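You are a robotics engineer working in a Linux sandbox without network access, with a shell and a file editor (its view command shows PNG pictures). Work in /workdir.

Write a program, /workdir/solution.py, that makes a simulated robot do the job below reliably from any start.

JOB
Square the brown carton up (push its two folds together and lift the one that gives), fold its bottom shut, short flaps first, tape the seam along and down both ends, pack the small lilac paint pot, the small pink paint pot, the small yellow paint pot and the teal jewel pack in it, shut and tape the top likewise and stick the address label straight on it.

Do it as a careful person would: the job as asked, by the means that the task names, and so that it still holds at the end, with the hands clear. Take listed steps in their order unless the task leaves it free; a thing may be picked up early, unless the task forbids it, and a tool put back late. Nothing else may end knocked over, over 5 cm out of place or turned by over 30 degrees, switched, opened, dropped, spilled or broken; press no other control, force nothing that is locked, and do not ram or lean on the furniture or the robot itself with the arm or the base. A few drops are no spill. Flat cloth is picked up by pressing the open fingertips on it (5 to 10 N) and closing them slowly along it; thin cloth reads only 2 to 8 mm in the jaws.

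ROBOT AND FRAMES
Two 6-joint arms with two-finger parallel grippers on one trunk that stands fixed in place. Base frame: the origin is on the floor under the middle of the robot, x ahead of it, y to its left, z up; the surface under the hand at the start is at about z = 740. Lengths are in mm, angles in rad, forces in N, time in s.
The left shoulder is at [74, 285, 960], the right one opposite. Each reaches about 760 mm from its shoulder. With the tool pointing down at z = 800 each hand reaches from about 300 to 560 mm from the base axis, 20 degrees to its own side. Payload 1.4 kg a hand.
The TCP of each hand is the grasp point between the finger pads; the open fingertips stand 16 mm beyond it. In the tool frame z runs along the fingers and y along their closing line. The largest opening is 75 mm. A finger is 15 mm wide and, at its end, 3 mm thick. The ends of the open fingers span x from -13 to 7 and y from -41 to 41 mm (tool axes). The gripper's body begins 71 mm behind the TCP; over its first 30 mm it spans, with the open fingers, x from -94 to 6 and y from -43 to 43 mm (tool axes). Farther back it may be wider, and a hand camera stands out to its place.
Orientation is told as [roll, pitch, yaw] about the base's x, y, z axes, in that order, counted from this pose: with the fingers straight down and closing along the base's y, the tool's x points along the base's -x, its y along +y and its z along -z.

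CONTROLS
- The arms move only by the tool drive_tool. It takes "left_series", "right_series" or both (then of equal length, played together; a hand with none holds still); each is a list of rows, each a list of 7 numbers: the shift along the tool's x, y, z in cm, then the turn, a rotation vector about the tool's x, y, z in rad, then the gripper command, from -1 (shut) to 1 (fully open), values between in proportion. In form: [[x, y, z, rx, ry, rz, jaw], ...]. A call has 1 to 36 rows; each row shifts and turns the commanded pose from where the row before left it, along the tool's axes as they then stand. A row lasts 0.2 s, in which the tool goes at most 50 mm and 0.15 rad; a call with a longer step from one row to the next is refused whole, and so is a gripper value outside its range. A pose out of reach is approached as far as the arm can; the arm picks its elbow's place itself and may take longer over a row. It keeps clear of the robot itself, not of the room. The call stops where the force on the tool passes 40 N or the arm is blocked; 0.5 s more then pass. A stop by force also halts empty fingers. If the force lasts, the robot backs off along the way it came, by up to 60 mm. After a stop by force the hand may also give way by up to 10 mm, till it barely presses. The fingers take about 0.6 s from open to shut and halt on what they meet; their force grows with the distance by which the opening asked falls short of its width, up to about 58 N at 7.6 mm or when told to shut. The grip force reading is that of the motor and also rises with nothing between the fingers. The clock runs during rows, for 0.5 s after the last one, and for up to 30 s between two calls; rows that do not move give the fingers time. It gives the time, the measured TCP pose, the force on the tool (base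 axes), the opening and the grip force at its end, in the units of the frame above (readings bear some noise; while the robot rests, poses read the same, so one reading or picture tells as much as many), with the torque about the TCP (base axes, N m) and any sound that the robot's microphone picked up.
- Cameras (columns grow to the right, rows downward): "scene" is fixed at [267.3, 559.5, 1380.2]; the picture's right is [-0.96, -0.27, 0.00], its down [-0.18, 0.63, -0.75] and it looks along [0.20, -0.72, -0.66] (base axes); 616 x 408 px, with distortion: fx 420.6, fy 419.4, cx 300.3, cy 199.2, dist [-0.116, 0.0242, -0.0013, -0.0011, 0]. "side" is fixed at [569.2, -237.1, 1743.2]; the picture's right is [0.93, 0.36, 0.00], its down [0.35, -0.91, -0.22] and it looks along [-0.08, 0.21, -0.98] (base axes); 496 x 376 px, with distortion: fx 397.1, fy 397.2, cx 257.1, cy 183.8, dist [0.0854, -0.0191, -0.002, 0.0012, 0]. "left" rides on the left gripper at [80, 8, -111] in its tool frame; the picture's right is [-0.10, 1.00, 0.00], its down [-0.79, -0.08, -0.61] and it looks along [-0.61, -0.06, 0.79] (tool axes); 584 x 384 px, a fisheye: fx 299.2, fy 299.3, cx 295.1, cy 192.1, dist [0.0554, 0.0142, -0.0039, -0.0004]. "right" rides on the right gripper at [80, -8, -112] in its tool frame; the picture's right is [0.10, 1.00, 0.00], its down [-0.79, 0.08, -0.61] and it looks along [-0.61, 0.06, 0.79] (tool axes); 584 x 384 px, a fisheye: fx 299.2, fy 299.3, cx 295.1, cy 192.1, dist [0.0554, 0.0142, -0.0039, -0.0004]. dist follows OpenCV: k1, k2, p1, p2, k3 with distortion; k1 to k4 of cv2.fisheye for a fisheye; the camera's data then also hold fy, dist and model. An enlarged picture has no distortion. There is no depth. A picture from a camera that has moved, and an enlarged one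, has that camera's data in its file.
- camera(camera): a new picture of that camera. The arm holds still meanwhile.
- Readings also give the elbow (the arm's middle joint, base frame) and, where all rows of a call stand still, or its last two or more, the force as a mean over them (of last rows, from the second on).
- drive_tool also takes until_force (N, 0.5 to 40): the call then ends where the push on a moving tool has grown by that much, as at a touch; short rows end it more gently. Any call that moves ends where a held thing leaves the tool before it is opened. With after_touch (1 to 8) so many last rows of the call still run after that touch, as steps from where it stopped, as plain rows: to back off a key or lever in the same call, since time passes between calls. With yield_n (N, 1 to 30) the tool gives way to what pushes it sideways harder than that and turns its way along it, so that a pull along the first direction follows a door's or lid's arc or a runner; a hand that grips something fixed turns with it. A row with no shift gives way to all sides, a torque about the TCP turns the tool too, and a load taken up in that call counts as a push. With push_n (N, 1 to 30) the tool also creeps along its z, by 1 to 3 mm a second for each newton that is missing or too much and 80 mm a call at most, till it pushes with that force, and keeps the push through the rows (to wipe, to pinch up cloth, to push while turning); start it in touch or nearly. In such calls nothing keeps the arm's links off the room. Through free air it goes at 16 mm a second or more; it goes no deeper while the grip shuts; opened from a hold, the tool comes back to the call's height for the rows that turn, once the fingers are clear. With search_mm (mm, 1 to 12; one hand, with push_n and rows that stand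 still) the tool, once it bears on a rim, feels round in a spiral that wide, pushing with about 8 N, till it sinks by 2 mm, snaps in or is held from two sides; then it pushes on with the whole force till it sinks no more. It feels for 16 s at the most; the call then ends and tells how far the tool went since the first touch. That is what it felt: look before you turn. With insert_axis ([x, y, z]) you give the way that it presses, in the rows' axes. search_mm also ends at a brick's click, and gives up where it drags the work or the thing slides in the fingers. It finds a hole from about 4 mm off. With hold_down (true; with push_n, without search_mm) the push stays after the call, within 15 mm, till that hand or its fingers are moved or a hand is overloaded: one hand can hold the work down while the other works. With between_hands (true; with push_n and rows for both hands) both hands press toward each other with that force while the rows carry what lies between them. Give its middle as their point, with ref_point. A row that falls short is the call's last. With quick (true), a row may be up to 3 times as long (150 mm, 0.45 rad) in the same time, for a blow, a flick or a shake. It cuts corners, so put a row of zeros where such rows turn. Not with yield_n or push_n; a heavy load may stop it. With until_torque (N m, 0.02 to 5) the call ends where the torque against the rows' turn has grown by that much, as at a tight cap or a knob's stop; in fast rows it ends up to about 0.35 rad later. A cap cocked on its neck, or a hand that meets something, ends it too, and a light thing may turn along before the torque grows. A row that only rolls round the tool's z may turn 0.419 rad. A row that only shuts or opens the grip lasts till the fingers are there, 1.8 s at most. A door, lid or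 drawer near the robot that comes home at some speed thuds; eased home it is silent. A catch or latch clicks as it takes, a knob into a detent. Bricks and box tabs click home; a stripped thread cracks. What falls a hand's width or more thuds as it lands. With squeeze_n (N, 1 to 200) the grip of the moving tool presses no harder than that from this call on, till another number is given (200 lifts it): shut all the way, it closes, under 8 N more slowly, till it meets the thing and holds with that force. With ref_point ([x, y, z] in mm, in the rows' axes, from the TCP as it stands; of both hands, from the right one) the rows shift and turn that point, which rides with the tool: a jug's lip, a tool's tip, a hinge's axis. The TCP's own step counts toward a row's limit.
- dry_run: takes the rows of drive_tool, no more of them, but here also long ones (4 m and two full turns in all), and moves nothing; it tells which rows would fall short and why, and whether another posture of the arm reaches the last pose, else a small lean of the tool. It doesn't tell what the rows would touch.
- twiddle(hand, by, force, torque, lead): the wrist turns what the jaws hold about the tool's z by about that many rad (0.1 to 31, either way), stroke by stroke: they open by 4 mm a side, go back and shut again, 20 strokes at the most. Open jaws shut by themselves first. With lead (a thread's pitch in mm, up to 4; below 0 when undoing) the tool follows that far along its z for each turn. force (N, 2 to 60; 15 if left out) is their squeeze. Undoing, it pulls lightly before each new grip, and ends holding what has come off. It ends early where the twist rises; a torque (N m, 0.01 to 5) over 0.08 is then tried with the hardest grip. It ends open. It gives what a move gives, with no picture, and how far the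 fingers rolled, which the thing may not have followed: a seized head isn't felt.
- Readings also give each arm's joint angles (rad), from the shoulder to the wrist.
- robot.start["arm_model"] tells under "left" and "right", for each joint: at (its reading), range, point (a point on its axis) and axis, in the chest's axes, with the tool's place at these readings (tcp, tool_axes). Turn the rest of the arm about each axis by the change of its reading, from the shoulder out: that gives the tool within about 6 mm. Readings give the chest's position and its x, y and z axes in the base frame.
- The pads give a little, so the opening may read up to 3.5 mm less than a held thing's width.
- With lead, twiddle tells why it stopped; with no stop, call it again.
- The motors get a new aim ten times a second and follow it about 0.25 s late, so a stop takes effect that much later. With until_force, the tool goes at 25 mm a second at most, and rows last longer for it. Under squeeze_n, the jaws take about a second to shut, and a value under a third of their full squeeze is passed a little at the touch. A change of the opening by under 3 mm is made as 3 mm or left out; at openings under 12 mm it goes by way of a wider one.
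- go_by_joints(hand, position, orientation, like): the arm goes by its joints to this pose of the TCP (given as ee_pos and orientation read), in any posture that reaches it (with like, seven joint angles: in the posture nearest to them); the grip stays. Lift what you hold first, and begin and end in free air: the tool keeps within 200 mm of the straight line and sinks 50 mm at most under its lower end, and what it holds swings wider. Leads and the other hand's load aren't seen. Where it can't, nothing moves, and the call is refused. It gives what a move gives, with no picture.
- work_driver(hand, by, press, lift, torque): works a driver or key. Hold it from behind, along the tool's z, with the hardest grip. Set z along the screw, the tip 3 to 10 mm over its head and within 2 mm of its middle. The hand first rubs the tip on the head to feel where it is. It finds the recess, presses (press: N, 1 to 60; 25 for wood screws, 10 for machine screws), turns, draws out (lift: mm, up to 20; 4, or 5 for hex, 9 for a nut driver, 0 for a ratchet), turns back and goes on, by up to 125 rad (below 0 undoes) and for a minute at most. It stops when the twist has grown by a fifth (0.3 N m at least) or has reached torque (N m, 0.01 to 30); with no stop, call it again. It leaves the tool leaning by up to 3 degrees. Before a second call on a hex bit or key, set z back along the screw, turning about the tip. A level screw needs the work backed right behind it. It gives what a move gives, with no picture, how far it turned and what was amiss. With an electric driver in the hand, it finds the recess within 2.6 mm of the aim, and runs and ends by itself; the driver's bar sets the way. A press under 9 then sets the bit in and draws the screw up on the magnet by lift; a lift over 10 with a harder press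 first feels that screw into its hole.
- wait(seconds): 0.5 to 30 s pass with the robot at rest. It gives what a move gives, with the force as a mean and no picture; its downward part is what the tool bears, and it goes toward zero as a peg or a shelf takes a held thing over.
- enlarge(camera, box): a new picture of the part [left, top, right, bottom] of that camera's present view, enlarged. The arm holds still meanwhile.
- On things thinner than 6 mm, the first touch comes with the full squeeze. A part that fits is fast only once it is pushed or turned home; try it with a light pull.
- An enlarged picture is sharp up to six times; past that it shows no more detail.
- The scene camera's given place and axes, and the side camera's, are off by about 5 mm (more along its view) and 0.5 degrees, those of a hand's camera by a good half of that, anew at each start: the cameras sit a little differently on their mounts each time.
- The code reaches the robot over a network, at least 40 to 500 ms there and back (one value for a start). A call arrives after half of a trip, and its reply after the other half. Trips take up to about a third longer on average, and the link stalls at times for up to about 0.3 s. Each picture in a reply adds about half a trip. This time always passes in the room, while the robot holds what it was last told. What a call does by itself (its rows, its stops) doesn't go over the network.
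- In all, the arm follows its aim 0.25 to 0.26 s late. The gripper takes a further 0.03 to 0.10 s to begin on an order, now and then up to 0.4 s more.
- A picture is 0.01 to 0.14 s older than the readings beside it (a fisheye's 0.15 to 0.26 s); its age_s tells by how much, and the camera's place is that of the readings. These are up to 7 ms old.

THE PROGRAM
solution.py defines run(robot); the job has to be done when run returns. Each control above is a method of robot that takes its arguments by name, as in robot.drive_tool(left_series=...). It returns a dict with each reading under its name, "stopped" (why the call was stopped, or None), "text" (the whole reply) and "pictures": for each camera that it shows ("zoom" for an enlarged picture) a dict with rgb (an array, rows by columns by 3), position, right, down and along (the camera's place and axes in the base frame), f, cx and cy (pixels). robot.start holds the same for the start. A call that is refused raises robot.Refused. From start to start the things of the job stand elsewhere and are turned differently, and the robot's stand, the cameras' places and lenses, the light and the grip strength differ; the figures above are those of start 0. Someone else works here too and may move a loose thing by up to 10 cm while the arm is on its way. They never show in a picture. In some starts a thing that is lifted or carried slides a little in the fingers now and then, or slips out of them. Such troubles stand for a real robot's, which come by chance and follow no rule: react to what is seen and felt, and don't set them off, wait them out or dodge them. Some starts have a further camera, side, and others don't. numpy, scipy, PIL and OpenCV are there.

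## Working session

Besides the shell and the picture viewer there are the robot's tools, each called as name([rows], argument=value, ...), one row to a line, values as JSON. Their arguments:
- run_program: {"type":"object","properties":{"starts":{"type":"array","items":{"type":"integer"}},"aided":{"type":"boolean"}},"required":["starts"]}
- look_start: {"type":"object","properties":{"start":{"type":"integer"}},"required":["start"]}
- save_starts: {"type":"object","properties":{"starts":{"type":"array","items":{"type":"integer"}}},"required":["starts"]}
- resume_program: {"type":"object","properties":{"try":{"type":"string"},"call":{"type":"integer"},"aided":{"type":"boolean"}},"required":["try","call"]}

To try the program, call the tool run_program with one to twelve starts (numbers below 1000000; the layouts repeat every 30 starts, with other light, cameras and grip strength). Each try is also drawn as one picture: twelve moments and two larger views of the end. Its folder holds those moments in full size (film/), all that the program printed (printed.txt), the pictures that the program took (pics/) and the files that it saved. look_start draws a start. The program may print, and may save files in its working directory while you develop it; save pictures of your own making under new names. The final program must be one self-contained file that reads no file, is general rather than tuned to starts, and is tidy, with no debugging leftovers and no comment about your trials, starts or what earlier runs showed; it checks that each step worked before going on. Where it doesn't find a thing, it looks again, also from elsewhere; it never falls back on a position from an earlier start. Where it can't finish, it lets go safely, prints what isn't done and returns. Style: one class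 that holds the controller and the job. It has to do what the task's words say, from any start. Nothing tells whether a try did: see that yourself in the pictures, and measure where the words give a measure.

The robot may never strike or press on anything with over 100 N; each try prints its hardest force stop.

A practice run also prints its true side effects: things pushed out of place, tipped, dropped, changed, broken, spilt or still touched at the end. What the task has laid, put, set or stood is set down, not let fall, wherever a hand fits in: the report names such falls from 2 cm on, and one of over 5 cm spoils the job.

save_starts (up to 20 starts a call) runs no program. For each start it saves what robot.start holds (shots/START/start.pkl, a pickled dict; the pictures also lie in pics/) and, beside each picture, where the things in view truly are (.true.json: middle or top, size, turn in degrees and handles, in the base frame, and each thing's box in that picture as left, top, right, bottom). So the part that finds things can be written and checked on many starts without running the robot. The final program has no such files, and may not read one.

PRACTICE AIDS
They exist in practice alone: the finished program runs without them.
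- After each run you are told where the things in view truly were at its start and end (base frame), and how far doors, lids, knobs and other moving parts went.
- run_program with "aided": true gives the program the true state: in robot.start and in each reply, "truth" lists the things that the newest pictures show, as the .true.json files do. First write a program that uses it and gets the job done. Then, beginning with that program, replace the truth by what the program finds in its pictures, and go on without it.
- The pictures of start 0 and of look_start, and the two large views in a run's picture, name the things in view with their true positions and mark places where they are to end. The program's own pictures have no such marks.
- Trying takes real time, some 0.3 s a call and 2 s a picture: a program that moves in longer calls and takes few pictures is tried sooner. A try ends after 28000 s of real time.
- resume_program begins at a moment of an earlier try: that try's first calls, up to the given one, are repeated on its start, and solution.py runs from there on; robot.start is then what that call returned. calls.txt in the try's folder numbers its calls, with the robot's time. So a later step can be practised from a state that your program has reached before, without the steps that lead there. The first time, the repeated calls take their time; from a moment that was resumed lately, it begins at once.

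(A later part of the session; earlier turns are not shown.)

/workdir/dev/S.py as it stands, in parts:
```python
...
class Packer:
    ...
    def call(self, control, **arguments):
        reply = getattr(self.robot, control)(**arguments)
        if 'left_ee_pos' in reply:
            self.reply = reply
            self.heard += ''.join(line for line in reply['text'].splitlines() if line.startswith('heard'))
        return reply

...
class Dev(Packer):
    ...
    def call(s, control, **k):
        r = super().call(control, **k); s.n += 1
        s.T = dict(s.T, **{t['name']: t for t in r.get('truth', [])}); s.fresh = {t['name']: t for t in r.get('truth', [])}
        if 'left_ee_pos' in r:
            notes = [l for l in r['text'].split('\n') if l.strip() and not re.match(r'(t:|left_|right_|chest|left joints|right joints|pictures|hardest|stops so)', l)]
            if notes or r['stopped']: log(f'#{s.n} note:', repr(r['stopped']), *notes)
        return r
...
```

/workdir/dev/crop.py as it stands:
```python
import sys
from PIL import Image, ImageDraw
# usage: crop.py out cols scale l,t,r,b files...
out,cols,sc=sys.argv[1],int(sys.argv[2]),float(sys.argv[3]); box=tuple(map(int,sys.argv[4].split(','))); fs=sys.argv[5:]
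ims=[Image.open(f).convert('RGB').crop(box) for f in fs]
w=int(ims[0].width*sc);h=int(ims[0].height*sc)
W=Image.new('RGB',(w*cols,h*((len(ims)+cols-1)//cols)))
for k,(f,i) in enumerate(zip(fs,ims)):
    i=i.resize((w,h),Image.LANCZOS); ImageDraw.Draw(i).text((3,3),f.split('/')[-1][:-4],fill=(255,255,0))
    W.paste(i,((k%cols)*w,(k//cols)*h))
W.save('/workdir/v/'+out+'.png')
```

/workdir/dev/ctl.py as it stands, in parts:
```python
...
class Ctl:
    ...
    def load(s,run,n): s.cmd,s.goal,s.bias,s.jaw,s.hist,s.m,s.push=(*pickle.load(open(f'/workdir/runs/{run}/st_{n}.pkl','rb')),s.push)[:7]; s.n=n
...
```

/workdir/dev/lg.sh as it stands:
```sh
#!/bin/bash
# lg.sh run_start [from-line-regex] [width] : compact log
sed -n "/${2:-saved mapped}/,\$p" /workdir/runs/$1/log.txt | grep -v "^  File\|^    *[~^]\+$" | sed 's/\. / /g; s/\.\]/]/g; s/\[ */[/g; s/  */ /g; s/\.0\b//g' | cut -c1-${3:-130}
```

```bash
cd /workdir; cat src/j_tape.py src/k_pack.py src/l_label.py
```

```text
    # ------------------------------------------------------------ the tape gun
    # It lies with its handle toward the robot, but tapes only when held with the hand turned half round.
    # So it is first swung round on the table, to a rest where the hand can take it either way.

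    @staticmethod
    def gripping(hand, azimuth, tilt):
        way = Way(HANDLE + vec(min(tilt, 0) * 1.5, 0, 0), aim(azimuth, tilt), 55, STILL)
        return [shifted(way, 75 * UP)], [shifted(way, 35 * UP)], [way]

    def hold_gun(self, p, R):
        """Note the left hand's pose in the frame of the gun that it holds."""
        self.gun_grip = p, R
        self.load['left'] = 4.3, (vec(-127, 33, 765) - p) @ R
        self.contact['left'] = (ROLLER - p) @ R
        self.cargo['left'] = gun_cargo(p, R)

    def holds_gun(self):
        """Whether the left hand still has it; if not, the hand makes way and the gun is looked for."""
        if 18 < self.width('left') < 27:
            return True
        self.drop_gun(self.gun_under_hand())
        self.inspect('tape gun', ['left'])
        return False

    def gun_under_hand(self):
        (p, R), (grip, axes) = self.pose('left'), self.gun_grip
        yaw = bearing(R @ axes[0])
        return Place((p - turn('z', yaw) @ grip) * (1, 1, 0), yaw)

    def drop_gun(self, place):
        self.load['left'], self.cargo['left'], self.contact['left'] = None, None, 10 * UP
        self.gun_grip = GUN_GRIP
        self.move(left=Way(force=STILL), hold=1)
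        self.grip('left', 55)
        self.note('tape gun', place)
        self.move(left=shifted(self.goal['left'], 75 * UP), step=15)

    def grasp_gun(self, recipe, styles):
        """Take the gun by its handle and lift it a little; False if it does not come."""
        plan = self.approach('tape gun', {'left': (recipe, styles)})
        self.follow(plan, 1, step=15)
        self.settle('left')
        self.follow(plan, 2, step=6)
        self.settle('left', tries=1)
        self.grip('left', 0, squeeze_n=200)
        place, (p, R) = self.forget('tape gun'), self.pose('left')
        G, planned = turn('z', place.yaw), plan['left'][2][0]
        self.hold_gun(((p - place.at) @ G) * (1, 0, 1) + HANDLE * (0, 1, 0), G.T @ planned.R)
        if 18 < self.width('left') < 27:
            self.move(left=shifted(self.goal['left'], 22 * UP), step=6, hold=2)
        return self.holds_gun()

    def lay_gun(self, place):
        way = carried(place, [Way(*self.gun_grip, 0, STILL)])[0]
        if norm(self.goal['left'].p - way.p) > 30:
            self.travel(left=shifted(way, 60 * UP))
        if self.holds_gun():
            self.move(left=[shifted(way, 22 * UP), shifted(way, 4 * UP)], step=8)
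            self.settle('left', tries=1)
            self.goal['left'] = way
            self.drop_gun(place)

    def swing_gun(self, station):
        def carrying(hand, *style):
            legs = self.gripping(hand, *style)
            return (*legs, towed(legs[2][0], self.places['tape gun'], station))

        start = self.places['tape gun']
        if self.grasp_gun(carrying, [(0, tilt) for tilt in GUN_TILTS]):
            way = Way(self.gun_grip[0] + 22 * UP, self.gun_grip[1], 0, STILL)
            ways = carried(start, towed(way, start, station))
            for part in (ways[1:3], ways[3:]):
                self.move(left=part, step=14, swing=.07)
                if not self.holds_gun():
                    return
            self.lay_gun(station)
            self.locate('tape gun', ['left'])

    def fetch_gun(self):
        """Take the gun with the hand turned half round."""
        either = [{'left': (self.gripping, styles)} for styles in ([(180, 6)], [(0, tilt) for tilt in GUN_TILTS])]
        feet = vec([(-230, 33, 0), (-105, 90, 0), (-105, 20, 0), (-45, 20, 0)])
        yaw = 70 + self.table.yaw / 3
        ideal = Place(vec(310, 290 + self.table.yaw, 0) - turn('z', yaw) @ HANDLE * (1, 1, 0), yaw)
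        for _ in range(4):
            self.position('tape gun', self.swing_gun, ideal, range(-24, 17, 8), either, feet)
            self.gun_rest = self.places['tape gun']
            if self.grasp_gun(self.gripping, [(180, 6)]):
                return
        raise Trouble('the tape gun does not come up')

    def return_gun(self):
        """Put the gun back as it lay at first."""
        for _ in range(4):
            now = self.inspect('tape gun', ['left'])
            if norm(now.at - self.gun_home.at) < 20 and abs(now.yaw - self.gun_home.yaw) < 8:
                return
            self.swing_gun(self.gun_home)
        raise Trouble('the tape gun is not back in its place')

    def feel_gun(self):
        """Measure how the gun sits in the hand."""
        (p, R), (grip, axes) = self.pose('left'), self.gun_grip
        views = [view._replace(at=grip + axes @ R.T @ (view.at - p), R=axes @ R.T @ view.R)
                 for view in map(self.look, ('left', *self.fixed))]
        place = max((fit(views, held_gun, Place(STILL, 0, (pitch, 0)), (3, .5, 3, 3), 8) for pitch in (0, -8, 8, 16, 24)),
                    key=lambda place: place.match)
        if place.match > .3:
            swung = turn('z', place.yaw) @ turn('y', place.shape[0])
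            origin = place.at + turn('z', place.yaw) @ (HANDLE + place.shape[1] * UP) - swung @ HANDLE
            self.hold_gun((grip - origin) @ swung, swung.T @ axes)

    # ------------------------------------------------------------ taping

    def rolling(self, hand, drift=0):
        """The gun's roller goes up the near wall, along the seam and down the far wall, where the blade cuts.

        The drift allows for the carton's moving to the right while its flaps are pressed down.
        """
        top, (grip, axes) = self.places['carton'].shape[0] + 1.7, self.gun_grip
        cargo = gun_cargo(grip, axes)

        def roller(x, z, tilt, ahead=0, down=0):
            G = turn('y', tilt) @ vec([0, -1, 0], [0, 0, 1], [-1, 0, 0])
            return Way(vec(x, -drift, top + z) + G @ (grip - ROLLER), G @ axes, 0, vec(ahead, 0, -down), cargo)

        return ([roller(-160, 75, 0)], [roller(-150, 21, 0), roller(-140, -57, 0)], [roller(-126, -57, 0, 4)],
                [roller(-126, -24, 0, 4)], [roller(-126, -5, 0, 1.5), roller(-125, 14, 3, .5), roller(-106, 16, 8, .5)],
                [roller(-100, 12, 10, .5, 4), roller(-70, 12, 10, .5, 10), roller(-50, 12, 10, .5, 12)],
                [roller(92, 12, 10, .5, 12)],
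                [roller(102, 12, 42, .5, 4), roller(118, 12, 44, .5, 1.5), roller(134, 4, 46), roller(134, -20, 52)],
                [roller(125, -24, 54, -2), roller(125, -75, 58, -3.5)],
                [roller(x, -75, tilt, -3.5) for x, tilt in ((125, 45), (127, 35), (132, 25))],
                [roller(137, -72, 30), roller(160, -55, 35), roller(150, 41, 25)])

    def barring(self, hand, azimuth):
        """The shut right fingers lie across both long flaps: first ahead of the roller, then behind it."""
        top = self.places['carton'].shape[0] + 1.7

        def bar(x, angle, force=0, lift=0, back=0):
            R = aim(azimuth, np.interp(angle, (45, 90), (78, 86)))
            across = np.interp(angle, (45, 90), (37, 25)) / math.sin(deg(azimuth)) - back
            point = vec(x, 0, top + FLAP * math.cos(deg(angle)) + lift) + across * heading(azimuth)
            return Way(point - R @ vec(7, 0, 16), R, 0, -force * UP)

        def leave(x):
            return [bar(x, 90), bar(x, 90, lift=20), bar(x, 90, lift=45, back=90)]

        return ([bar(48, 45, lift=55)], [bar(48, 45, lift=18)], [bar(48, a, np.interp(a, (45, 90), (3, 18))) for a in (45, 58, 68, 78, 90)],
                leave(48), [bar(-45, 90, lift=45, back=90), bar(-45, 90, lift=22), bar(-45, 90, 15)], leave(-45))

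    def taping(self, drift=22):
        return {'left': (self.rolling, [(drift,)]), 'right': (self.barring, [(73,), (68,), (64,), (81,)])}

    def roller_lag(self):
        """By how much the roller falls short of its goal, in the carton's axes."""
        (p, R), goal = self.pose('left'), self.goal['left']
        return (goal.p - p + (goal.R - R) @ self.contact['left']) @ turn('z', self.places['carton'].yaw)

    def start_tape(self, legs):
        """Press the tape's end on the near wall and roll it up over the edge; False if it does not take."""
        for press in (1, 1.5, 2):
            self.move(left=legs[1][press > 1:], step=18)
            self.settle('left')
            self.heard = ''
            for way, hold in zip(legs[2] + legs[3], (4, 1)):
                self.move(left=way._replace(force=way.force * (press, press, 1)), step=5, hold=hold)
            if 'rip' in self.heard:
                break
            self.move(left=shifted(legs[1][1], 27 * UP))
        else:
            return False
        self.round_edge(legs[4], 1)
        return True

    def round_edge(self, ways, sense):
        """Take the roller up (1) or down (-1) round an edge of the carton, and see that it gets there."""
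        self.move(left=ways, step=6, hold=2)
        for _ in range(6):
            if self.roller_lag()[2] * sense < 7:
                return
            push = sense * UP - min(sense, 0) * .7 * heading(self.places['carton'].yaw)
            self.move(left=Way(force=self.goal['left'].force + .8 * push), hold=2)
        raise Trouble('the roller does not get round the edge')

    def tape_seam(self):
        """One run of the gun; False if the tape did not take on the near wall."""
        self.stand_by('right')
        self.travel(hold=4, left=carried(self.places['carton'], self.rolling('left')[0])[0])
        if not self.holds_gun():
            return False
        self.feel_gun()
        plan, place = self.approach('carton', self.taping(0)), self.places['carton']
        gun, bar = (functools.partial(self.follow, hands=[h]) for h in HANDS)
        bar(plan, 1, step=15)
        self.settle('right', tries=1)
        bar(plan, 2, step=7, hold=4)
        self.note('carton', place._replace(shape=(place.shape[0], 90, 90, 90, 90, 90)))
        now = self.track(self.pictures_of(self.middle('carton')), 'carton')
        if now:
            plan = self.moved_along(plan, place, self.note('carton', now))
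        if not self.start_tape(plan['left']):
            gun(plan, 0)
            bar(plan, 3, step=15)
            self.expect(90, 47)
            return False
        gun(plan, 5, step=5)
        bar(plan, 3, step=15)
        gun(plan, 6, step=8)
        bar(plan, 4, step=12, hold=1)
        self.round_edge(plan['left'][7], -1)
        gun(plan, 8, step=5, hold=1)
        for press in (1, 1.4, 2):
            self.move(left=[way._replace(force=way.force * press) for way in plan['left'][9]], step=5, hold=2)
            if 'snap' in self.heard:
                break
        else:
            raise Trouble('the tape is not cut')
        gun(plan, 10, step=10)
        bar(plan, 5, step=15)
        return True

    def tape(self):
        for _ in range(4):
            if self.cargo['left'] is None:
                self.set_up(28, range(-12, 19, 6), [self.taping()])
                self.fetch_gun()
            if self.tape_seam():
                self.stand_by('right')
                self.lay_gun(self.gun_rest)
                if min(self.inspect('carton').shape[2::2]) > 75:
                    return
                raise Trouble('the taped flaps have come up again')
        raise Trouble('the tape does not take')

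    def close(self, later, sweep=0):
        """Fold and tape the end that is up, at a place that also suits the task that follows."""
        for _ in range(2):
            self.fold_shorts()
            if self.fold_longs([self.taping(), later], sweep):
                return self.tape()
        raise Trouble('the long flaps do not fold')

    # ------------------------------------------------------------ turning over and packing

    @staticmethod
    def flipping(hand, R):
        """Pinched near its near end, the carton swings down, is set on its far edge and rolls on onto its taped bottom."""
        out = vec(0, SIDE[hand], 0)

        def pinch(x, z, spin=0, gap=0, force=5.5):
            return touch(vec(x, 0, z) + out * (78.5 + gap), turn('y', spin) @ R, -out, -force * out)

        arc = [(-15 + 220 * s, TABLE + 220 * c, 10) for c, s, _ in map(heading, (10, 20, 30, 38))]
        return ([pinch(-85, 838, 0, 35, 0)], [pinch(-85, 826, 0, 12, 0)], [pinch(-85, 826)],
                [pinch(-70, 880, -5), pinch(-40, 935, -15), pinch(-15, 972, -25), pinch(-15, 972, 10)],
                [pinch(*point) for point in (*arc, (125, 880, 10), (125, 838, 10))], [pinch(125, 838, 10, 0, 0), pinch(125, 845, 10, 40, 0)])

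    def turning(self):
        return {h: (self.flipping, [(R,) for R in self.pinches(vec(0, SIDE[h], 0), bearing(vec(*WORK, 0) - BASE[h]) - 25)])
                for h in HANDS}

    def flip(self):
        for _ in range(3):
            self.set_up(25, range(-24, 25, 6), [self.turning()], sweep=50)
            plan, place = self.approach('carton', self.turning()), self.places['carton']
            self.follow(plan, 1, step=12)
            self.settle(*HANDS)
            self.follow(plan, 2, step=4, hold=2)
            self.follow(plan, 3, step=7, swing=.05, hold=3)
            if norm(self.pose('left')[0] - self.pose('right')[0]) < norm(self.goal['left'].p - self.goal['right'].p) - 18:
                self.move(**{h: shifted(self.goal[h], 40 * SIDE[h] * heading(place.yaw + 90), force=STILL) for h in HANDS})
                self.inspect('carton')
                continue
            self.follow(plan, 4, step=6, swing=.05, hold=3)
            self.follow(plan, 5, step=10)
            self.note('carton', Place(place.at + 38 * heading(place.yaw), place.yaw, (RIM['top'], 90, 0, 0, 0, 0)))
            now = self.inspect('carton')
            if (now.at - place.at) @ heading(place.yaw) < 125:
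                return
            self.note('carton', now._replace(shape=place.shape))
        raise Trouble('the carton does not turn over')

    @staticmethod
    def lowering(hand, slot, hold, sideways, tilt):
        """The hand goes into the carton nearly upright, and leans there so that what it holds comes down at a slot."""
        (foot, cargo), R = hold, lean(0, sideways, tilt)
        way = Way(vec(*slot, FLOOR + 3 - ((cargo[:, :3] - foot) @ R[2]).min()) - R @ foot, R, 0, STILL, cargo)
        down = [way._replace(p=vec(x, way.p[1] * share, way.p[2] + height), R=lean(0, sideways, upright))
                for x, share, height, upright in ((5, .3, 968 - way.p[2], 20), (6, .7, 88, 6), (9, .9, 58, 6), (way.p[0] - 1, 1, 36, tilt - 3))]
        return down[:1], down[1:], [way], [w._replace(jaw=56, cargo=NOTHING) for w in down[::-1]]

    def packing(self, slot, hold):
        """The task of setting one of the goods in the carton, in the styles that keep best off its walls."""
        sides = [block(STILL, turn('z', angle), (half, -200, TABLE), (half + 99, 200, RIM['top'] + FLAP))
                 for angle, half in ((0, 110), (180, 110), (90, 75), (-90, 75))]

        def room_left(style):
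            way, spheres = self.lowering('right', *style)[2][0], gripper(56)
            return room(np.c_[way.p + spheres[:, :3] @ way.R.T, spheres[:, 3]], sides).min()

        styles = [(slot, hold, math.copysign(sideways, slot[1]), tilt) for sideways in (17, 20) for tilt in range(9, 25, 3)]
        return {'right': (self.lowering, sorted(styles, key=room_left, reverse=True)[:2])}

    def lower_into(self, name, slot):
        """Take what the right hand holds down to a slot; returns the plan, or None if the thing is lost on the way."""
        for more in (0, 3, 6):
            task = self.packing(slot + more * np.sign(slot) * (1, .5), self.hold)
            plan = self.approach('carton', task)
            if not self.holds(name):
                return None
            self.follow(plan, 1, step=12)
            self.settle('right')
            self.follow(plan, 2, step=6)
            self.settle('right', tries=1)
            off = self.pose('right')[0] - plan['right'][2][0].p
            if off[2] < 6 + more and norm(off[:2]) < 7 + more:
                return plan
            self.move(right=plan['right'][1][::-1] + plan['right'][0], step=14)
        raise Trouble(f'the {name} does not get down to the carton\'s floor')

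    def put_in(self, name, side):
        slot = vec(35 if name == 'jewel pack' else 25, 35 * side)
        for _ in range(4):
            if self.access(name, 24) < 5:
                self.relocate(name, NOTHING, [])
            self.take(name)
            over = carried(self.places['carton'], self.lowering('right', *self.packing(slot, self.hold)['right'][1][0])[0])[0]
            plan = self.convey(name, over) and self.lower_into(name, slot)
            if plan:
                self.grip('right', 56)
                self.cargo['right'] = None
                self.follow(plan, 3, step=14, hold=4)
                carton = self.places['carton']
                place = Place(carton.at + turn('z', carton.yaw) @ vec(*slot, FLOOR - TABLE), carton.yaw)
                self.seen = fit([self.look('right')], KINDS[name].model, place, (8, 10), 16)
                return self.packed.append(name)
        raise Trouble(f'the {name} does not get into the carton')

    def pack(self):
        """The hand reaches only the carton's far half, so the carton is turned round between two pairs of goods."""
        def handiness(name):
            task = {'right': (self.grasping, self.grasps(name, self.places[name])[:12])}
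            return min(self.rehearse(name, self.places[name], [task], floor=0)[0], 10) - norm(self.places[name].at - BASE['right']) / 100

        hold = hold_of(GOODS[0], Place(STILL, 0), self.grasping('right', GOODS[0], 0, 6)[2][0])
        for yaw, side in ((35, 1), (35, -1), (52, 1), (52, -1))[len(self.packed):]:
            if len(self.packed) == 2:
                place = self.places['carton']
                self.note('carton', place._replace(yaw=place.yaw + 180, shape=(*place.shape[:2], *np.roll(place.shape[2:], 2))))
            self.set_up(yaw, (-10, 0, 10), [self.packing(vec(25, 35 * side), hold)], PACKING, overhang=35)
            self.put_in(max((name for name in GOODS if name not in self.packed), key=handiness), side)
    # ------------------------------------------------------------ the label

    @staticmethod
    def peeling(hand, azimuth, tilt):
        """The fingers, one over the other, take the end that stands off the feeder and draw the label up."""
        def tips(x, z, jaw):
            return tip_at(vec(x - 41, 0, 815 + z), aim(azimuth, tilt, -90), jaw=jaw)

        return ([tips(-36, 12, 30)], [tips(-26, 0, 30)], [tips(0, 0, 30)],
                [tips(x, z, 0) for x, z in ((3, 20), (8, 45), (14, 75), (14, 125))])

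    def sticking(self, hand, azimuth, tilt):
        """The label's free end touches the top first; a left fingertip wipes it down toward the right fingers."""
        def held(x, z, jaw=0):
            return tip_at(vec(x, -32, RIM['top'] + 1.7 + z), aim(azimuth, tilt, -90), jaw=jaw)

        def wiper(x, z=0, force=0):
            return tip_at(vec(x, -32, RIM['top'] + 3.7 + z), aim(azimuth, tilt), -force * UP)

        if hand == 'left':
            return [wiper(40, 150)], [wiper(40, 40), wiper(40, 8), wiper(40, 0, 6), wiper(10, 0, 6)]
        return ([held(-10, 125)], [held(-10, 72), held(-22, 52), held(-33, 28), held(-40, 6)],
                [held(-40, 12, 14)] * 4 + [held(-75, 16, 14), held(-120, 50, 14)])

    def labelling(self, azimuth=0):
        return {'left': (self.sticking, [(swing, tilt) for swing in (-90, -115, -135, -70) for tilt in (65, 50, 35)]),
                'right': (self.sticking, [(azimuth, 55)])}

    def peel(self):
        """Take the label off its feeder; returns the hand's azimuth, counted from the label's length."""
        task = {'right': (self.peeling, [(azimuth, tilt) for azimuth in (0, -12, 12, -24, 24, -36, 36) for tilt in (65, 55, 75, 48)])}
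        self.clear_for('label', task)
        for _ in range(3):
            plan, place = self.approach('label', task), self.places['label']
            self.follow(plan, 1, step=8)
            self.settle('right')
            self.follow(plan, 2, step=6)
            self.settle('right')
            self.grip('right', 0, squeeze_n=200)
            azimuth = wrap(bearing(self.pose('right')[1][:, 2]) - place.yaw)
            self.follow(plan, 3, step=5, hold=4)
            if fit([self.look(name) for name in self.fixed], KINDS['label'].model, place, (1, 1)).match < .3:
                self.cargo['right'] = np.vstack([beads(4, (x, 0, 16), (x, y, z)) for x in (-38, 38) for y, z in ((0, 115), (-80, 75))])
                return azimuth
        raise Trouble('the label does not come off its feeder')

    def stick_label(self):
        self.set_up(25, range(-24, 25, 6), [self.labelling()])
        task = self.labelling(self.peel())
        plan = self.approach('carton', {'right': task['right']})
        self.settle('right')
        self.follow(plan, 1, ['right'], step=5, hold=1)
        self.cargo['right'] = None
        plan['left'] = self.styled('left', self.places['carton'], *task['left'], ['carton'])[0]
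        self.travel(left=plan['left'][0][0])
        self.follow(plan, 1, ['left'], step=7, hold=1)
        self.follow(plan, 2, ['right'], step=5)
        wiped = shifted(self.goal['left'], -55 * heading(self.places['carton'].yaw))
        self.move(left=wiped, step=6, hold=2)
        self.move(left=[shifted(wiped, lift * UP, force=STILL) for lift in (0, 60)], step=12)
        carton = self.inspect('carton')
        wanted = Place(carton.at + turn('z', carton.yaw) @ vec(0, -32, RIM['top'] + 2 - 815.5), carton.yaw)
        stuck = fit(self.pictures_of(self.middle('carton')), KINDS['label'].model, wanted, (12, 6))
        if stuck.match < .3 or abs(stuck.yaw - carton.yaw) > 10:
            raise Trouble('the label does not lie straight on the carton')
```

```bash
cd /workdir; dev/lg.sh 079_start24 'saved shorts1' 150 | tail -60
```

```text
 station (401 16 25°) 14
#224 saw carton (399 17 25°) [917 92 -4 90 -0 90] m0.95 err [-5.8 3.4] 0.1°
#224 T: lb=93 rb=92 ([405, 14, 911], -155) 90
#225 leg 1 l err [-1 -3 -6] F [-1 -2 3] w0 r err [-2 -0 -4] F [0 0 3] w0 
#226 T: lb=93 rb=92 ([405, 14, 911], -155) 90
#229 leg 2 l err [-1 -1 4] F [-2 -0 14] w0 r err [0 0 1] F [1 0 14] w0 
#230 T: bb=-1 lb=93 rb=92 ([405, 14, 911], -155) 90
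#231 leg 3 l err [4 0 3] F [-3 5 10] w0 r err [-1 1 2] F [-2 -3 9] w0 
#232 T: bb=86 fb=90 lb=93 rb=92 ft=-5 ([409, 2, 911], -155) 90
#233 leg 4 l err [2 -4 -1] F [3 -3 -0] w0 r err [2 -1 -3] F [-3 0 -2] w0 
#234 T: bb=47 fb=50 lb=93 rb=92 bt=1 ([407, 6, 911], -155) 90
#238 t414 >> inspect carton
#244 saw carton (401 8 25°) [917 92 46 90 49 90] m0.93 err [-5.5 2.4] 0.1°
#244 T: bb=47 fb=50 lb=93 rb=92 ([407, 6, 911], -155) 90
== saved longs1 at call 244 t 421.7
#244 t422 > tape
#244 t422 >> choose_station carton (400 20 28°) 0 70
 station (401 8 25°) 14
#244 t422 >> fetch_gun
#244 t422 >>> choose_station tape gun (408 465 70°) 0 70
 station (408 465 70°) 14
#244 t422 >>> swing_gun (408 465 70°)
#244 t422 >>>> grasp_gun
#250 saw tape gun (635 294 7°) m0.76 err [-3.4 7.5] 1°
#251 leg 1 l err [-4 -1 0] F [1 0 2] w55 
#252 T: fb=50 lb=93 rb=92 ([407, 6, 911], -155) 90
#255 leg 2 l err [-4 1 4] F [0 -0 2] w55 
#256 T: fb=50 lb=93 bt=1 ([407, 6, 911], -155) 90
#261 t443 >>>> lay_gun (408 465 70°)
#269 saw tape gun (414 475 71°) m0.70 err [0.1 7.7] 0.7°
#269 t450 >>> choose_station tape gun (408 465 70°) 0 110
 station (414 475 71°) 8
#269 t450 >>> grasp_gun
#273 saw tape gun (409 469 70°) m0.74 err [-5.4 2.5] 0.5°
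#274 leg 1 l err [-7 -0 -2] F [-0 2 2] w55 
#275 T: fb=50 lb=93 rb=92 ([407, 6, 911], -155) 90
#278 leg 2 l err [-4 -1 -2] F [-1 -0 2] w55 
#279 T: fb=50 lb=93 rb=92 ([407, 6, 911], -155) 90
#282 t467 >> tape_seam
#287 grip [-199.1 33.7 758.4] turned [0.1 -1.9 -0.8] centre err [0.9 -4.2 2.3]
#291 saw carton (402 8 25°) [917 92 44 90 49 89] m0.97 err [-4.9 2.3] 0.3°
#291 T: bb=47 fb=50 lb=93 rb=92 ([407, 6, 911], -155) 90
#292 leg 1 r err [-4 1 -3] F [-0 -0 2] w0 
#293 T: bb=47 fb=50 lb=93 rb=92 ([407, 6, 911], -155) 90
#295 leg 2 r err [-9 2 -0] F [-1 -0 20] w0 
#296 T: bb=88 fb=90 lb=93 rb=92 ([407, -2, 911], -156) 90
#318 leg 0 l err [0 -3 9] F [-0 3 -7] w22 
#319 T: bb=88 fb=90 lb=93 rb=92 ([408, -2, 911], -156) 90
#320 leg 3 r err [1 1 -1] F [4 2 -0] w0 
#321 T: bb=53 fb=55 lb=93 rb=92 ([408, -70, 911], -166) 90
#321 t523 >> tape_seam
#326 grip [-200.4 33.9 757.2] turned [0.1 -1.2 -1 ] centre err [-0.1 -2.7 0.9]
#330 saw carton (423 -74 8°) [917 92 49 90 49 89] m0.92 err [-4.3 3.1] 0.3°
#330 T: bb=52 fb=53 lb=93 rb=92 ([427, -77, 911], -172) 90
 if self.tape_seam():
 try: r = f(s, *a, **k)
 plan, place = self.approach('carton', self.taping(0)), self.places['carton']
 raise Trouble(f'the {h} hand cannot get at the {name}')
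<run_path>.Trouble: the left hand cannot get at the carton
```

```bash
cd /workdir; dev/lg.sh 079_start7 'saved mapped' 150 | tail -42; echo ------; dev/lg.sh 079_start6 'saved mapped' 150 | tail -30
```

```text
#99 T: bw=109 lw=70 rw=70 ([343, 75, 819], -78) 0
#100 leg 4 l err [0 -3 0] F [1 -2 -3] w0 r err [0 4 -6] F [1 0 -3] w0 
#101 T: bw=157 lw=22 rw=22 ([340, 84, 818], -79) 0
#101 t188 >> inspect blank
#107 saw blank (374 98 102°) [23] m0.81 err [-8.8 5.1] 1°
#107 T: bw=157 lw=22 rw=22 ([340, 84, 818], -79) 0
#107 t194 > open_blank 85
#113 saw blank (373 97 102°) [23] m0.81 err [-9.8 4.2] 1.2°
#113 T: bw=157 lw=22 rw=22 ([340, 84, 818], -79) 0
#114 leg 1 l err [-9 -5 -2] F [1 1 2] w0 r err [-3 5 -1] F [1 1 1] w50 
#115 T: bw=157 lw=22 rw=22 ([340, 84, 818], -79) 0
#118 leg 2 l err [-1 0 2] F [-3 8 11] w0 r err [-4 7 -2] F [1 -3 2] w50 
#119 T: bw=159 lw=20 rw=20 ([336, 96, 818], -79) 0
#121 leg 3 l err [-0 -4 1] F [-2 5 8] w0 r err [-7 11 -3] F [-3 -5 2] w50 
#122 T: lt=3 bw=63 lw=116 rw=116 ([334, 90, 820], -80) 1
#123 leg 4 l err [6 -3 -1] F [1 -1 -4] w0 r err [-8 4 -22] F [-1 -2 4] w50 
#124 T: bw=50 lw=129 rw=129 ([337, 56, 818], -81) 0
#126 leg 5 r err [-2 -14 -2] F [-3 -8 10] w50 
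#127 T: bw=45 lw=135 rw=135 ([336, 70, 818], -83) 0
#130 leg 6 r err [-2 3 -6] F [-1 0 -3] w50 
#131 T: ([336, 71, 818], -82) 0
#131 t296 >> inspect blank
#137 saw blank (374 83 98°) [93] m0.78 err [-6.4 5.5] -0.3°
#137 T: None 0
#137 t302 > tip_up
#143 saw blank (372 83 99°) [92] m0.84
#143 T: None None
#144 leg 1 l err [-8 -5 0] F [-0 2 2] w0 r err [-3 4 -1] F [-3 -2 3] w0 
#145 T: None None
#148 leg 2 l err [-3 0 -2] F [1 8 1] w0 r err [1 3 1] F [-3 -9 4] w0 
#149 T: None None
#150 leg 3 l err [-6 -17 8] F [-5 -3 -0] w0 r err [-11 23 12] F [-6 -1 -1] w0 
#151 T: bw=99 lw=80 rw=80 None None
#152 leg 4 l err [-2 -7 0] F [-3 -3 0] w0 r err [-1 1 -6] F [4 1 -2] w0 
#153 T: bw=99 lw=80 rw=80 None None
#153 t330 >> inspect carton
 self.inspect('carton')
 try: r = f(s, *a, **k)
 return self.locate(name, hands)
 raise Trouble(f'the {name} is not to be seen')
<run_path>.Trouble: the carton is not to be seen

------
#47 t91 >> convey jewel pack
#50 leg 1 r err [-2 -5 3] F [0 0 2] w44 
#52 leg 2 r err [1 -0 1] F [1 -1 2] w44 
#54 leg 3 r err [-1 -1 -6] F [-1 0 -3] w58 
#54 t100 > slide_blank (400 120 110°)
#60 saw blank (409 190 149°) [1] m0.93 err [-5.6 0.6] 0.2°
#60 T: bw=178 lw=2 ([392, 151, 818], -31) 0
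#61 leg 1 l err [-6 0 -3] F [0 1 2] w0 r err [-8 3 -2] F [0 0 1] w0 
#62 leg 2 l err [-8 1 1] F [-2 1 11] w0 r err [-10 2 2] F [-4 -1 8] w0 
#63 leg 3 l err [-15 17 1] F [-6 7 10] w0 r err [-6 -8 -8] F [5 2 0] w0 
#64 leg 4 l err [3 -2 -1] F [-0 1 -2] w0 r err [3 -1 -1] F [-1 -1 -2] w0 
#64 t116 >> inspect blank
#70 saw blank (411 165 142°) [2] m0.94 err [-6.6 2.1] -0.5°
#70 T: bw=178 lw=2 ([391, 127, 818], -37) 0
#70 t121 > choose_station blank (400 120 118°) 0 110
 station (425 120 118°) 13
#70 t121 > slide_blank (425 120 118°)
#76 saw blank (414 164 143°) [1] m0.91 err [-4.3 0.6] -0.2°
#76 T: bw=178 lw=2 ([391, 127, 818], -37) 0
#77 leg 1 l err [-5 1 -2] F [1 1 2] w0 r err [-4 1 2] F [0 -0 2] w0 
#78 leg 2 l err [-8 2 1] F [-0 0 9] w0 r err [-7 -1 3] F [2 1 10] w0 
#79 leg 3 l err [-34 23 1] F [-9 7 11] w0 r err [5 7 4] F [5 4 4] w0 
#80 leg 4 l err [1 -1 -2] F [-0 -0 -2] w0 r err [0 -0 -5] F [-2 0 -2] w0 
#80 t139 >> inspect blank
 self.inspect('blank')
 try: r = f(s, *a, **k)
 return self.locate(name, hands)
 raise Trouble(f'the {name} is not to be seen')
<run_path>.Trouble: the blank is not to be seen
```

```bash
cd /workdir; dev/lg.sh 079_start4 'saved put at call 481' 150 | grep -v "T: " | tail -40; ls runs/079_start4 | head -30; sed -n 296,320p runs/079_start24/calls.txt | cut -c1-150
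```

```text
#488 leg 1 l err [-4 0 1] F [-3 1 2] w0 r err [-5 -4 -8] F [7 -0 -2] w0 
#491 leg 2 l err [-1 1 -2] F [-6 8 2] w0 r err [2 -1 0] F [7 -4 -1] w0 
#493 leg 3 l err [1 -0 -6] F [-4 3 0] w0 r err [-4 -0 1] F [3 -3 -3] w0 
#495 leg 4 l err [-3 3 -5] F [-7 -1 2] w0 r err [4 -1 7] F [2 3 -2] w0 
#500 saw carton (406 8 153°) [843 86 -3 -2 -4 -5] m0.75 err [3 -1.7] -0.7°
#506 saw carton (404 12 154°) [843 87 0 1 -1 -4] m0.72 err [0.8 1.6] -0.1°
#507 leg 1 l err [-4 3 -3] F [-2 2 1] w0 r err [-4 -5 -4] F [6 -1 -2] w0 
#510 leg 2 l err [0 -5 5] F [-9 6 3] w0 r err [5 -1 -7] F [10 -3 -2] w0 
#512 leg 3 l err [8 5 2] F [-5 4 1] w0 r err [-7 -5 -6] F [4 -5 -5] w0 
#514 leg 4 l err [-3 3 -2] F [3 -1 -2] w0 r err [4 -4 4] F [-2 1 0] w0 
#519 saw carton (409 12 112°) [843 87 1 0 -4 -2] m0.50 err [4 -3.7] 1.7°
#525 saw carton (404 10 110°) [843 86 -2 0 -0 -0] m0.73 err [-0.9 -5.8] 0.4°
#526 leg 1 l err [-6 0 -2] F [-2 0 1] w0 r err [-5 -4 -7] F [5 -1 -2] w0 
#529 leg 2 l err [2 2 3] F [-7 10 4] w0 r err [4 -1 1] F [7 -6 0] w0 
#531 leg 3 l err [4 -4 2] F [-5 4 0] w0 r err [-3 0 1] F [0 -3 -2] w0 
#533 leg 4 l err [3 -0 3] F [-9 0 0] w0 r err [3 -0 2] F [2 3 -2] w0 
#538 saw carton (400 5 49°) [843 86 4 -1 -1 -1] m0.74 err [-2.4 -5.5] 0.2°
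#538 t838 > choose_station carton (380 -40 52°) 0 110
 station (400 5 49°) 14
#538 t838 > put_in jewel pack 1
#538 t838 >> relocate jewel pack
#538 t838 >>> take jewel pack 0
#555 saw jewel pack (702 -156 127°) m0.57 err [-2.3 -1 ] 0.2°
#560 t861 >>>> inspect jewel pack
#578 saw jewel pack (702 -156 127°) m0.54 err [-2.2 -0.9] -0.4°
#579 saw jewel pack (702 -156 127°) m0.54 err [-2.2 -0.9] -0.4°
#580 leg 1 r err [3 -1 3] F [-11 -3 0] w75 
#583 leg 2 r err [-0 -1 7] F [-1 0 5] w75 
#586 leg 3 r err [-4 -3 -13] F [-2 0 -2] w50 
#586 t891 >>> convey jewel pack
#589 leg 1 r err [-6 -5 -4] F [1 -0 2] w45 
#591 leg 2 r err [8 -0 11] F [-3 -0 6] w44 
#593 leg 3 r err [3 -1 -3] F [-1 -1 -2] w58 
#593 t903 >> take jewel pack
 self.take(name)
 try: r = f(s, *a, **k)
 place = self.locate(name, ['right'])
 raise Trouble(f'the {name} is not to be seen')
<run_path>.Trouble: the jewel pack is not to be seen

calls.txt
film
film.png
log.txt
pics
printed.txt
shots.pkl
solution.py
st_161.pkl
st_197.pkl
st_267.pkl
st_30.pkl
st_363.pkl
st_389.pkl
st_445.pkl
st_481.pkl
views
296 491.4 s camera
297 491.5 s camera
298 491.6 s camera
299 491.8 s camera
300 494.3 s drive_tool
301 495.2 s drive_tool
302 496.2 s drive_tool
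303 498.2 s drive_tool
304 500.4 s drive_tool
305 501.4 s drive_tool
306 502.4 s drive_tool
307 503.4 s drive_tool
308 504.3 s drive_tool
309 506.3 s drive_tool
310 508.5 s drive_tool
311 509.5 s drive_tool
312 510.5 s drive_tool
313 511.5 s drive_tool
314 512.4 s drive_tool
315 514.4 s drive_tool
316 516.6 s drive_tool
317 517.8 s drive_tool
318 519.4 s drive_tool
319 519.5 s camera
320 523.1 s drive_tool
```

```bash
cd /workdir; grep -n "note" runs/079_start7/log.txt runs/079_start6/log.txt runs/079_start4/log.txt runs/079_start24/log.txt | cut -c1-220 | head -20; cat dev/at.py; python3 dev/at.py 079_start7 out 3 1.3 120,60,500,340 145 149 151 153; cp v/out.png v/o7.png;  python3 dev/at.py 079_start6 out 2 1.0 0,0,616,408 76 81 82 83 84 85 86
```

```text
runs/079_start7/log.txt:34:#59 note: 'stopped in row 14 (left hand): the force on the tool passed its limit at 40 N (the readings are from after the stop); the commanded pose is now the measured one' stopped in row 14 (l
runs/079_start4/log.txt:207:#331 note: None heard: rip
runs/079_start4/log.txt:208:#333 note: None heard: rip, rip
runs/079_start4/log.txt:213:#337 note: None heard: rip, rip, rip
runs/079_start4/log.txt:218:#341 note: None heard: rip
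runs/079_start4/log.txt:221:#346 note: None heard: snap
runs/079_start24/log.txt:135:#200 note: None right hand out of reach, approached as far as the arm can: row 8 (row 8: the arm would meet the robot's body; short by 13.0 mm and 0.035 rad)
"""at.py run out cols scale l,t,r,b call... : pictures taken by these calls"""
import sys,re,os,subprocess
run=sys.argv[1]; calls=[l.split() for l in open(f'/workdir/runs/{run}/calls.txt') if l[0].isdigit()]
pics=sorted((f for f in os.listdir(f'/workdir/runs/{run}/pics') if f.endswith('png') and not f.startswith('000')),key=lambda f:int(f.split('_')[0]))
shots=[int(c[0]) for c in calls if c[3] in('camera','enlarge')][-len(pics):]; m=dict(zip(shots,pics))
fs=[f'/workdir/runs/{run}/pics/'+m[int(c)] for c in sys.argv[6:]]
subprocess.run(['python3','/workdir/dev/crop.py',*sys.argv[2:6],*fs])Traceback (most recent call last):
  File "/workdir/dev/at.py", line 6, in <module>
    fs=[f'/workdir/runs/{run}/pics/'+m[int(c)] for c in sys.argv[6:]]
                                     ~^^^^^^^^
KeyError: 81
```

View /workdir/v/o7.png

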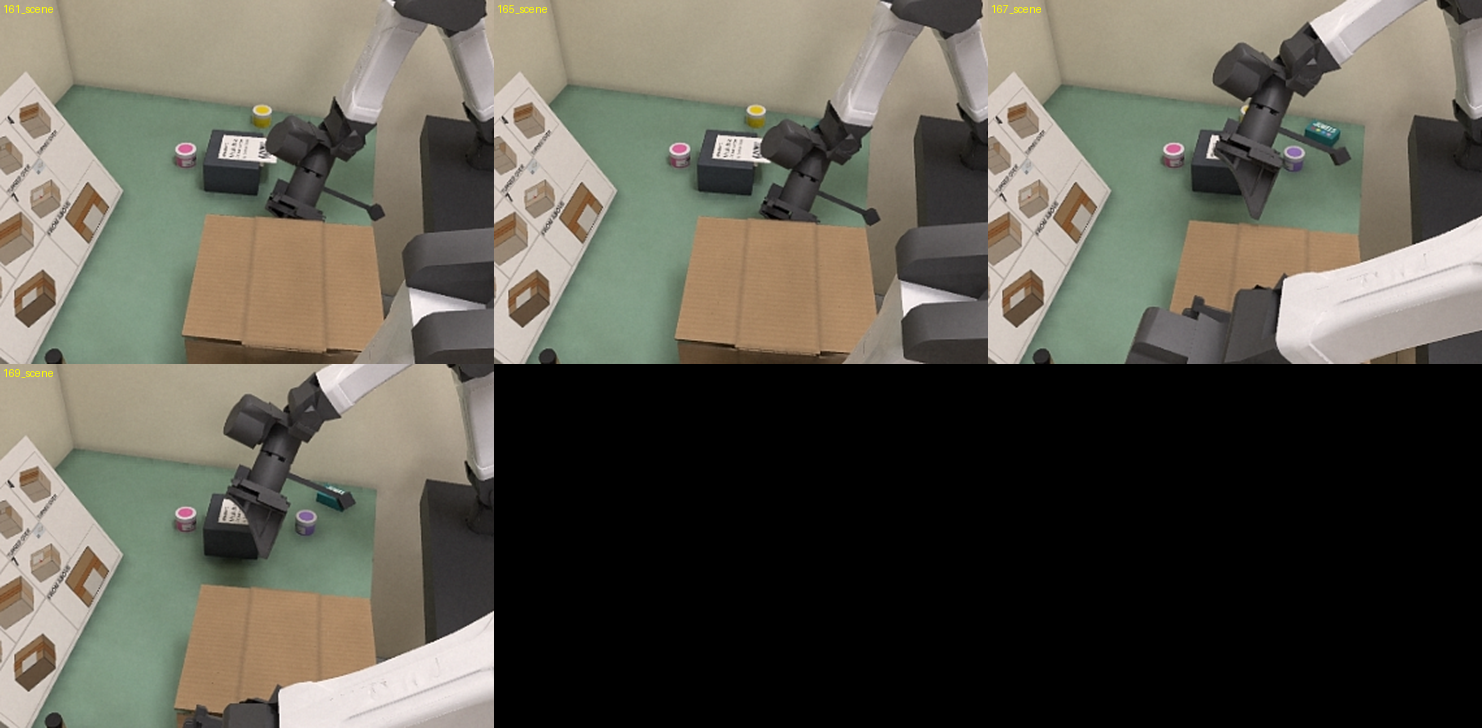

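```bash
cd /workdir; sed -n 54,90p runs/079_start6/calls.txt | awk '{printf "%s:%s ", $1, substr($4,1,3)}'; echo; ls runs/079_start6/views | sed -n 1,200p | tr '\n' ' ' | cut -c1-1500; echo; cat > dev/vw.py <<'E'
"""vw.py run cols scale l,t,r,b|- call... : saved views of these calls -> v/out.png"""
import sys,glob,pickle,cv2,numpy as np
run,cols,sc,box=sys.argv[1],int(sys.argv[2]),float(sys.argv[3]),sys.argv[4]
ims=[]
for c in sys.argv[5:]:
    f=glob.glob(f'/workdir/runs/{run}/views/{int(c):03d}_*.pkl')[0]; v=pickle.load(open(f,'rb'))[0][2]
    im=[x for x in v if isinstance(x,np.ndarray) and x.ndim==3 and x.dtype==np.uint8][0][:,:,::-1]
    if box!='-': l,t,r,b=map(int,box.split(',')); im=im[t:b,l:r]
    im=cv2.resize(im,None,fx=sc,fy=sc,interpolation=cv2.INTER_CUBIC if sc>1 else cv2.INTER_AREA); cv2.putText(im,f.split('/')[-1][:-4],(3,12),0,.45,(0,255,255)); ims.append(im)
h,w=max(i.shape[0] for i in ims),max(i.shape[1] for i in ims); W=np.zeros((h*-(-len(ims)//cols),w*cols,3),np.uint8)
for k,i in enumerate(ims): W[k//cols*h:k//cols*h+i.shape[0],k%cols*w:k%cols*w+i.shape[1]]=i
cv2.imwrite('/workdir/v/out.png',W)
E
python3 dev/vw.py 079_start6 3 .8 - 73 74 83 84 85 86
```

```text
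54:dri 55:dri 56:dri 57:cam 58:cam 59:cam 60:cam 61:dri 62:dri 63:dri 64:dri 65:dri 66:dri 67:cam 68:cam 69:cam 70:cam 71:dri 72:dri 73:cam 74:cam 75:cam 76:cam 77:dri 78:dri 79:dri 80:dri 81:dri 82:dri 83:cam 84:cam 85:cam 86:cam 87:dri 88:dri 89:cam 90:cam 
032_scene.pkl 033_side.pkl 034_left.pkl 035_right.pkl 037_scene.pkl 038_side.pkl 039_left.pkl 040_right.pkl 057_scene.pkl 058_side.pkl 059_left.pkl 060_right.pkl 067_scene.pkl 068_side.pkl 069_left.pkl 070_right.pkl 073_scene.pkl 074_side.pkl 075_left.pkl 076_right.pkl 083_scene.pkl 084_side.pkl 085_left.pkl 086_right.pkl 089_scene.pkl 090_side.pkl 091_left.pkl 092_right.pkl 095_scene.pkl 096_side.pkl 097_left.pkl 098_right.pkl 101_scene.pkl 102_side.pkl 103_left.pkl 104_right.pkl 
```

View /workdir/v/out.png

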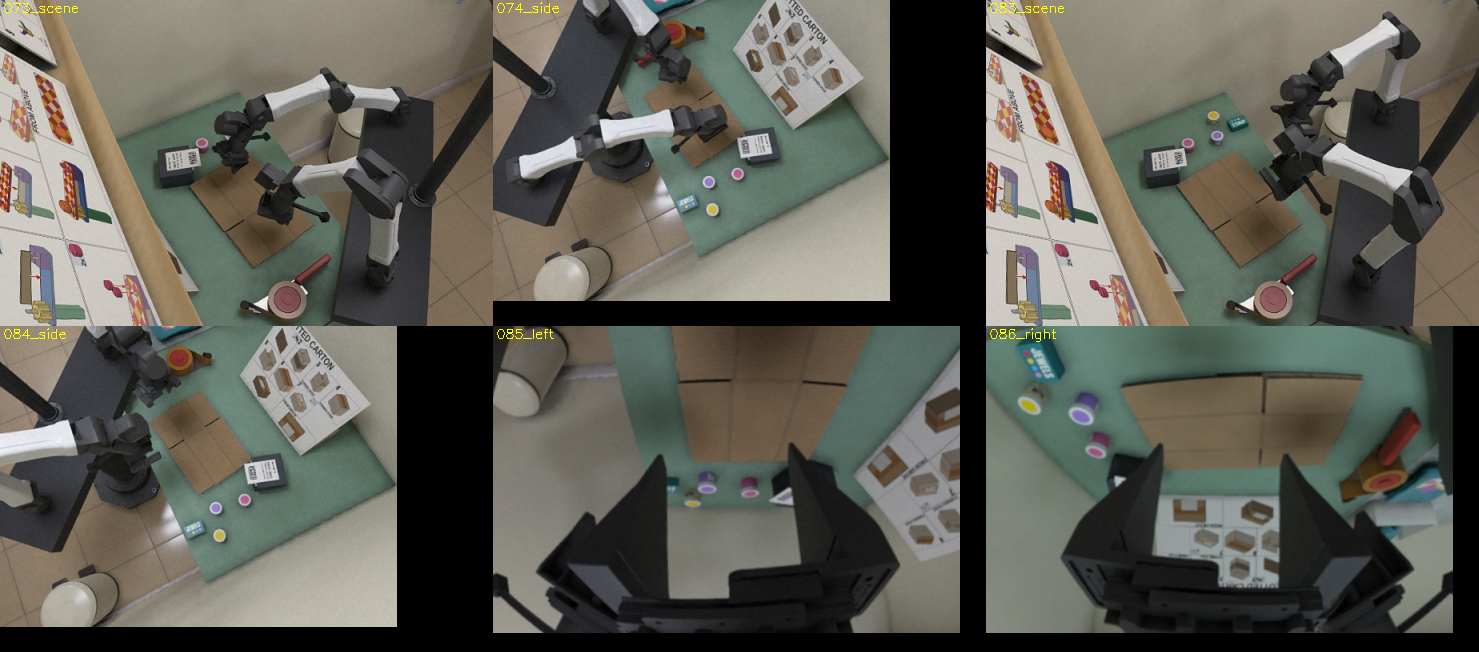

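```bash
cd /workdir; ls runs/079_start4/views | tail -42 | tr '\n' ' '; python3 dev/vw.py 079_start4 3 .8 - 576 577 578 595 596 597
```

```text
544_left.pkl 545_right.pkl 547_scene.pkl 548_side.pkl 549_left.pkl 550_right.pkl 552_scene.pkl 553_side.pkl 554_left.pkl 555_right.pkl 557_scene.pkl 558_side.pkl 559_left.pkl 560_right.pkl 563_scene.pkl 564_side.pkl 565_left.pkl 566_right.pkl 569_scene.pkl 570_side.pkl 571_left.pkl 572_right.pkl 575_scene.pkl 576_side.pkl 577_left.pkl 578_right.pkl 596_scene.pkl 597_side.pkl 598_left.pkl 599_right.pkl 601_scene.pkl 602_side.pkl 603_left.pkl 604_right.pkl 606_scene.pkl 607_side.pkl 608_left.pkl 609_right.pkl 611_scene.pkl 612_side.pkl 613_left.pkl 614_right.pkl Traceback (most recent call last):
  File "/workdir/dev/vw.py", line 6, in <module>
    f=glob.glob(f'/workdir/runs/{run}/views/{int(c):03d}_*.pkl')[0]; v=pickle.load(open(f,'rb'))[0][2]
      ~~~~~~~~~~~~~~~~~~~~~~~~~~~~~~~~~~~~~~~~~~~~~~~~~~~~~~~~~~^^^
IndexError: list index out of range
```

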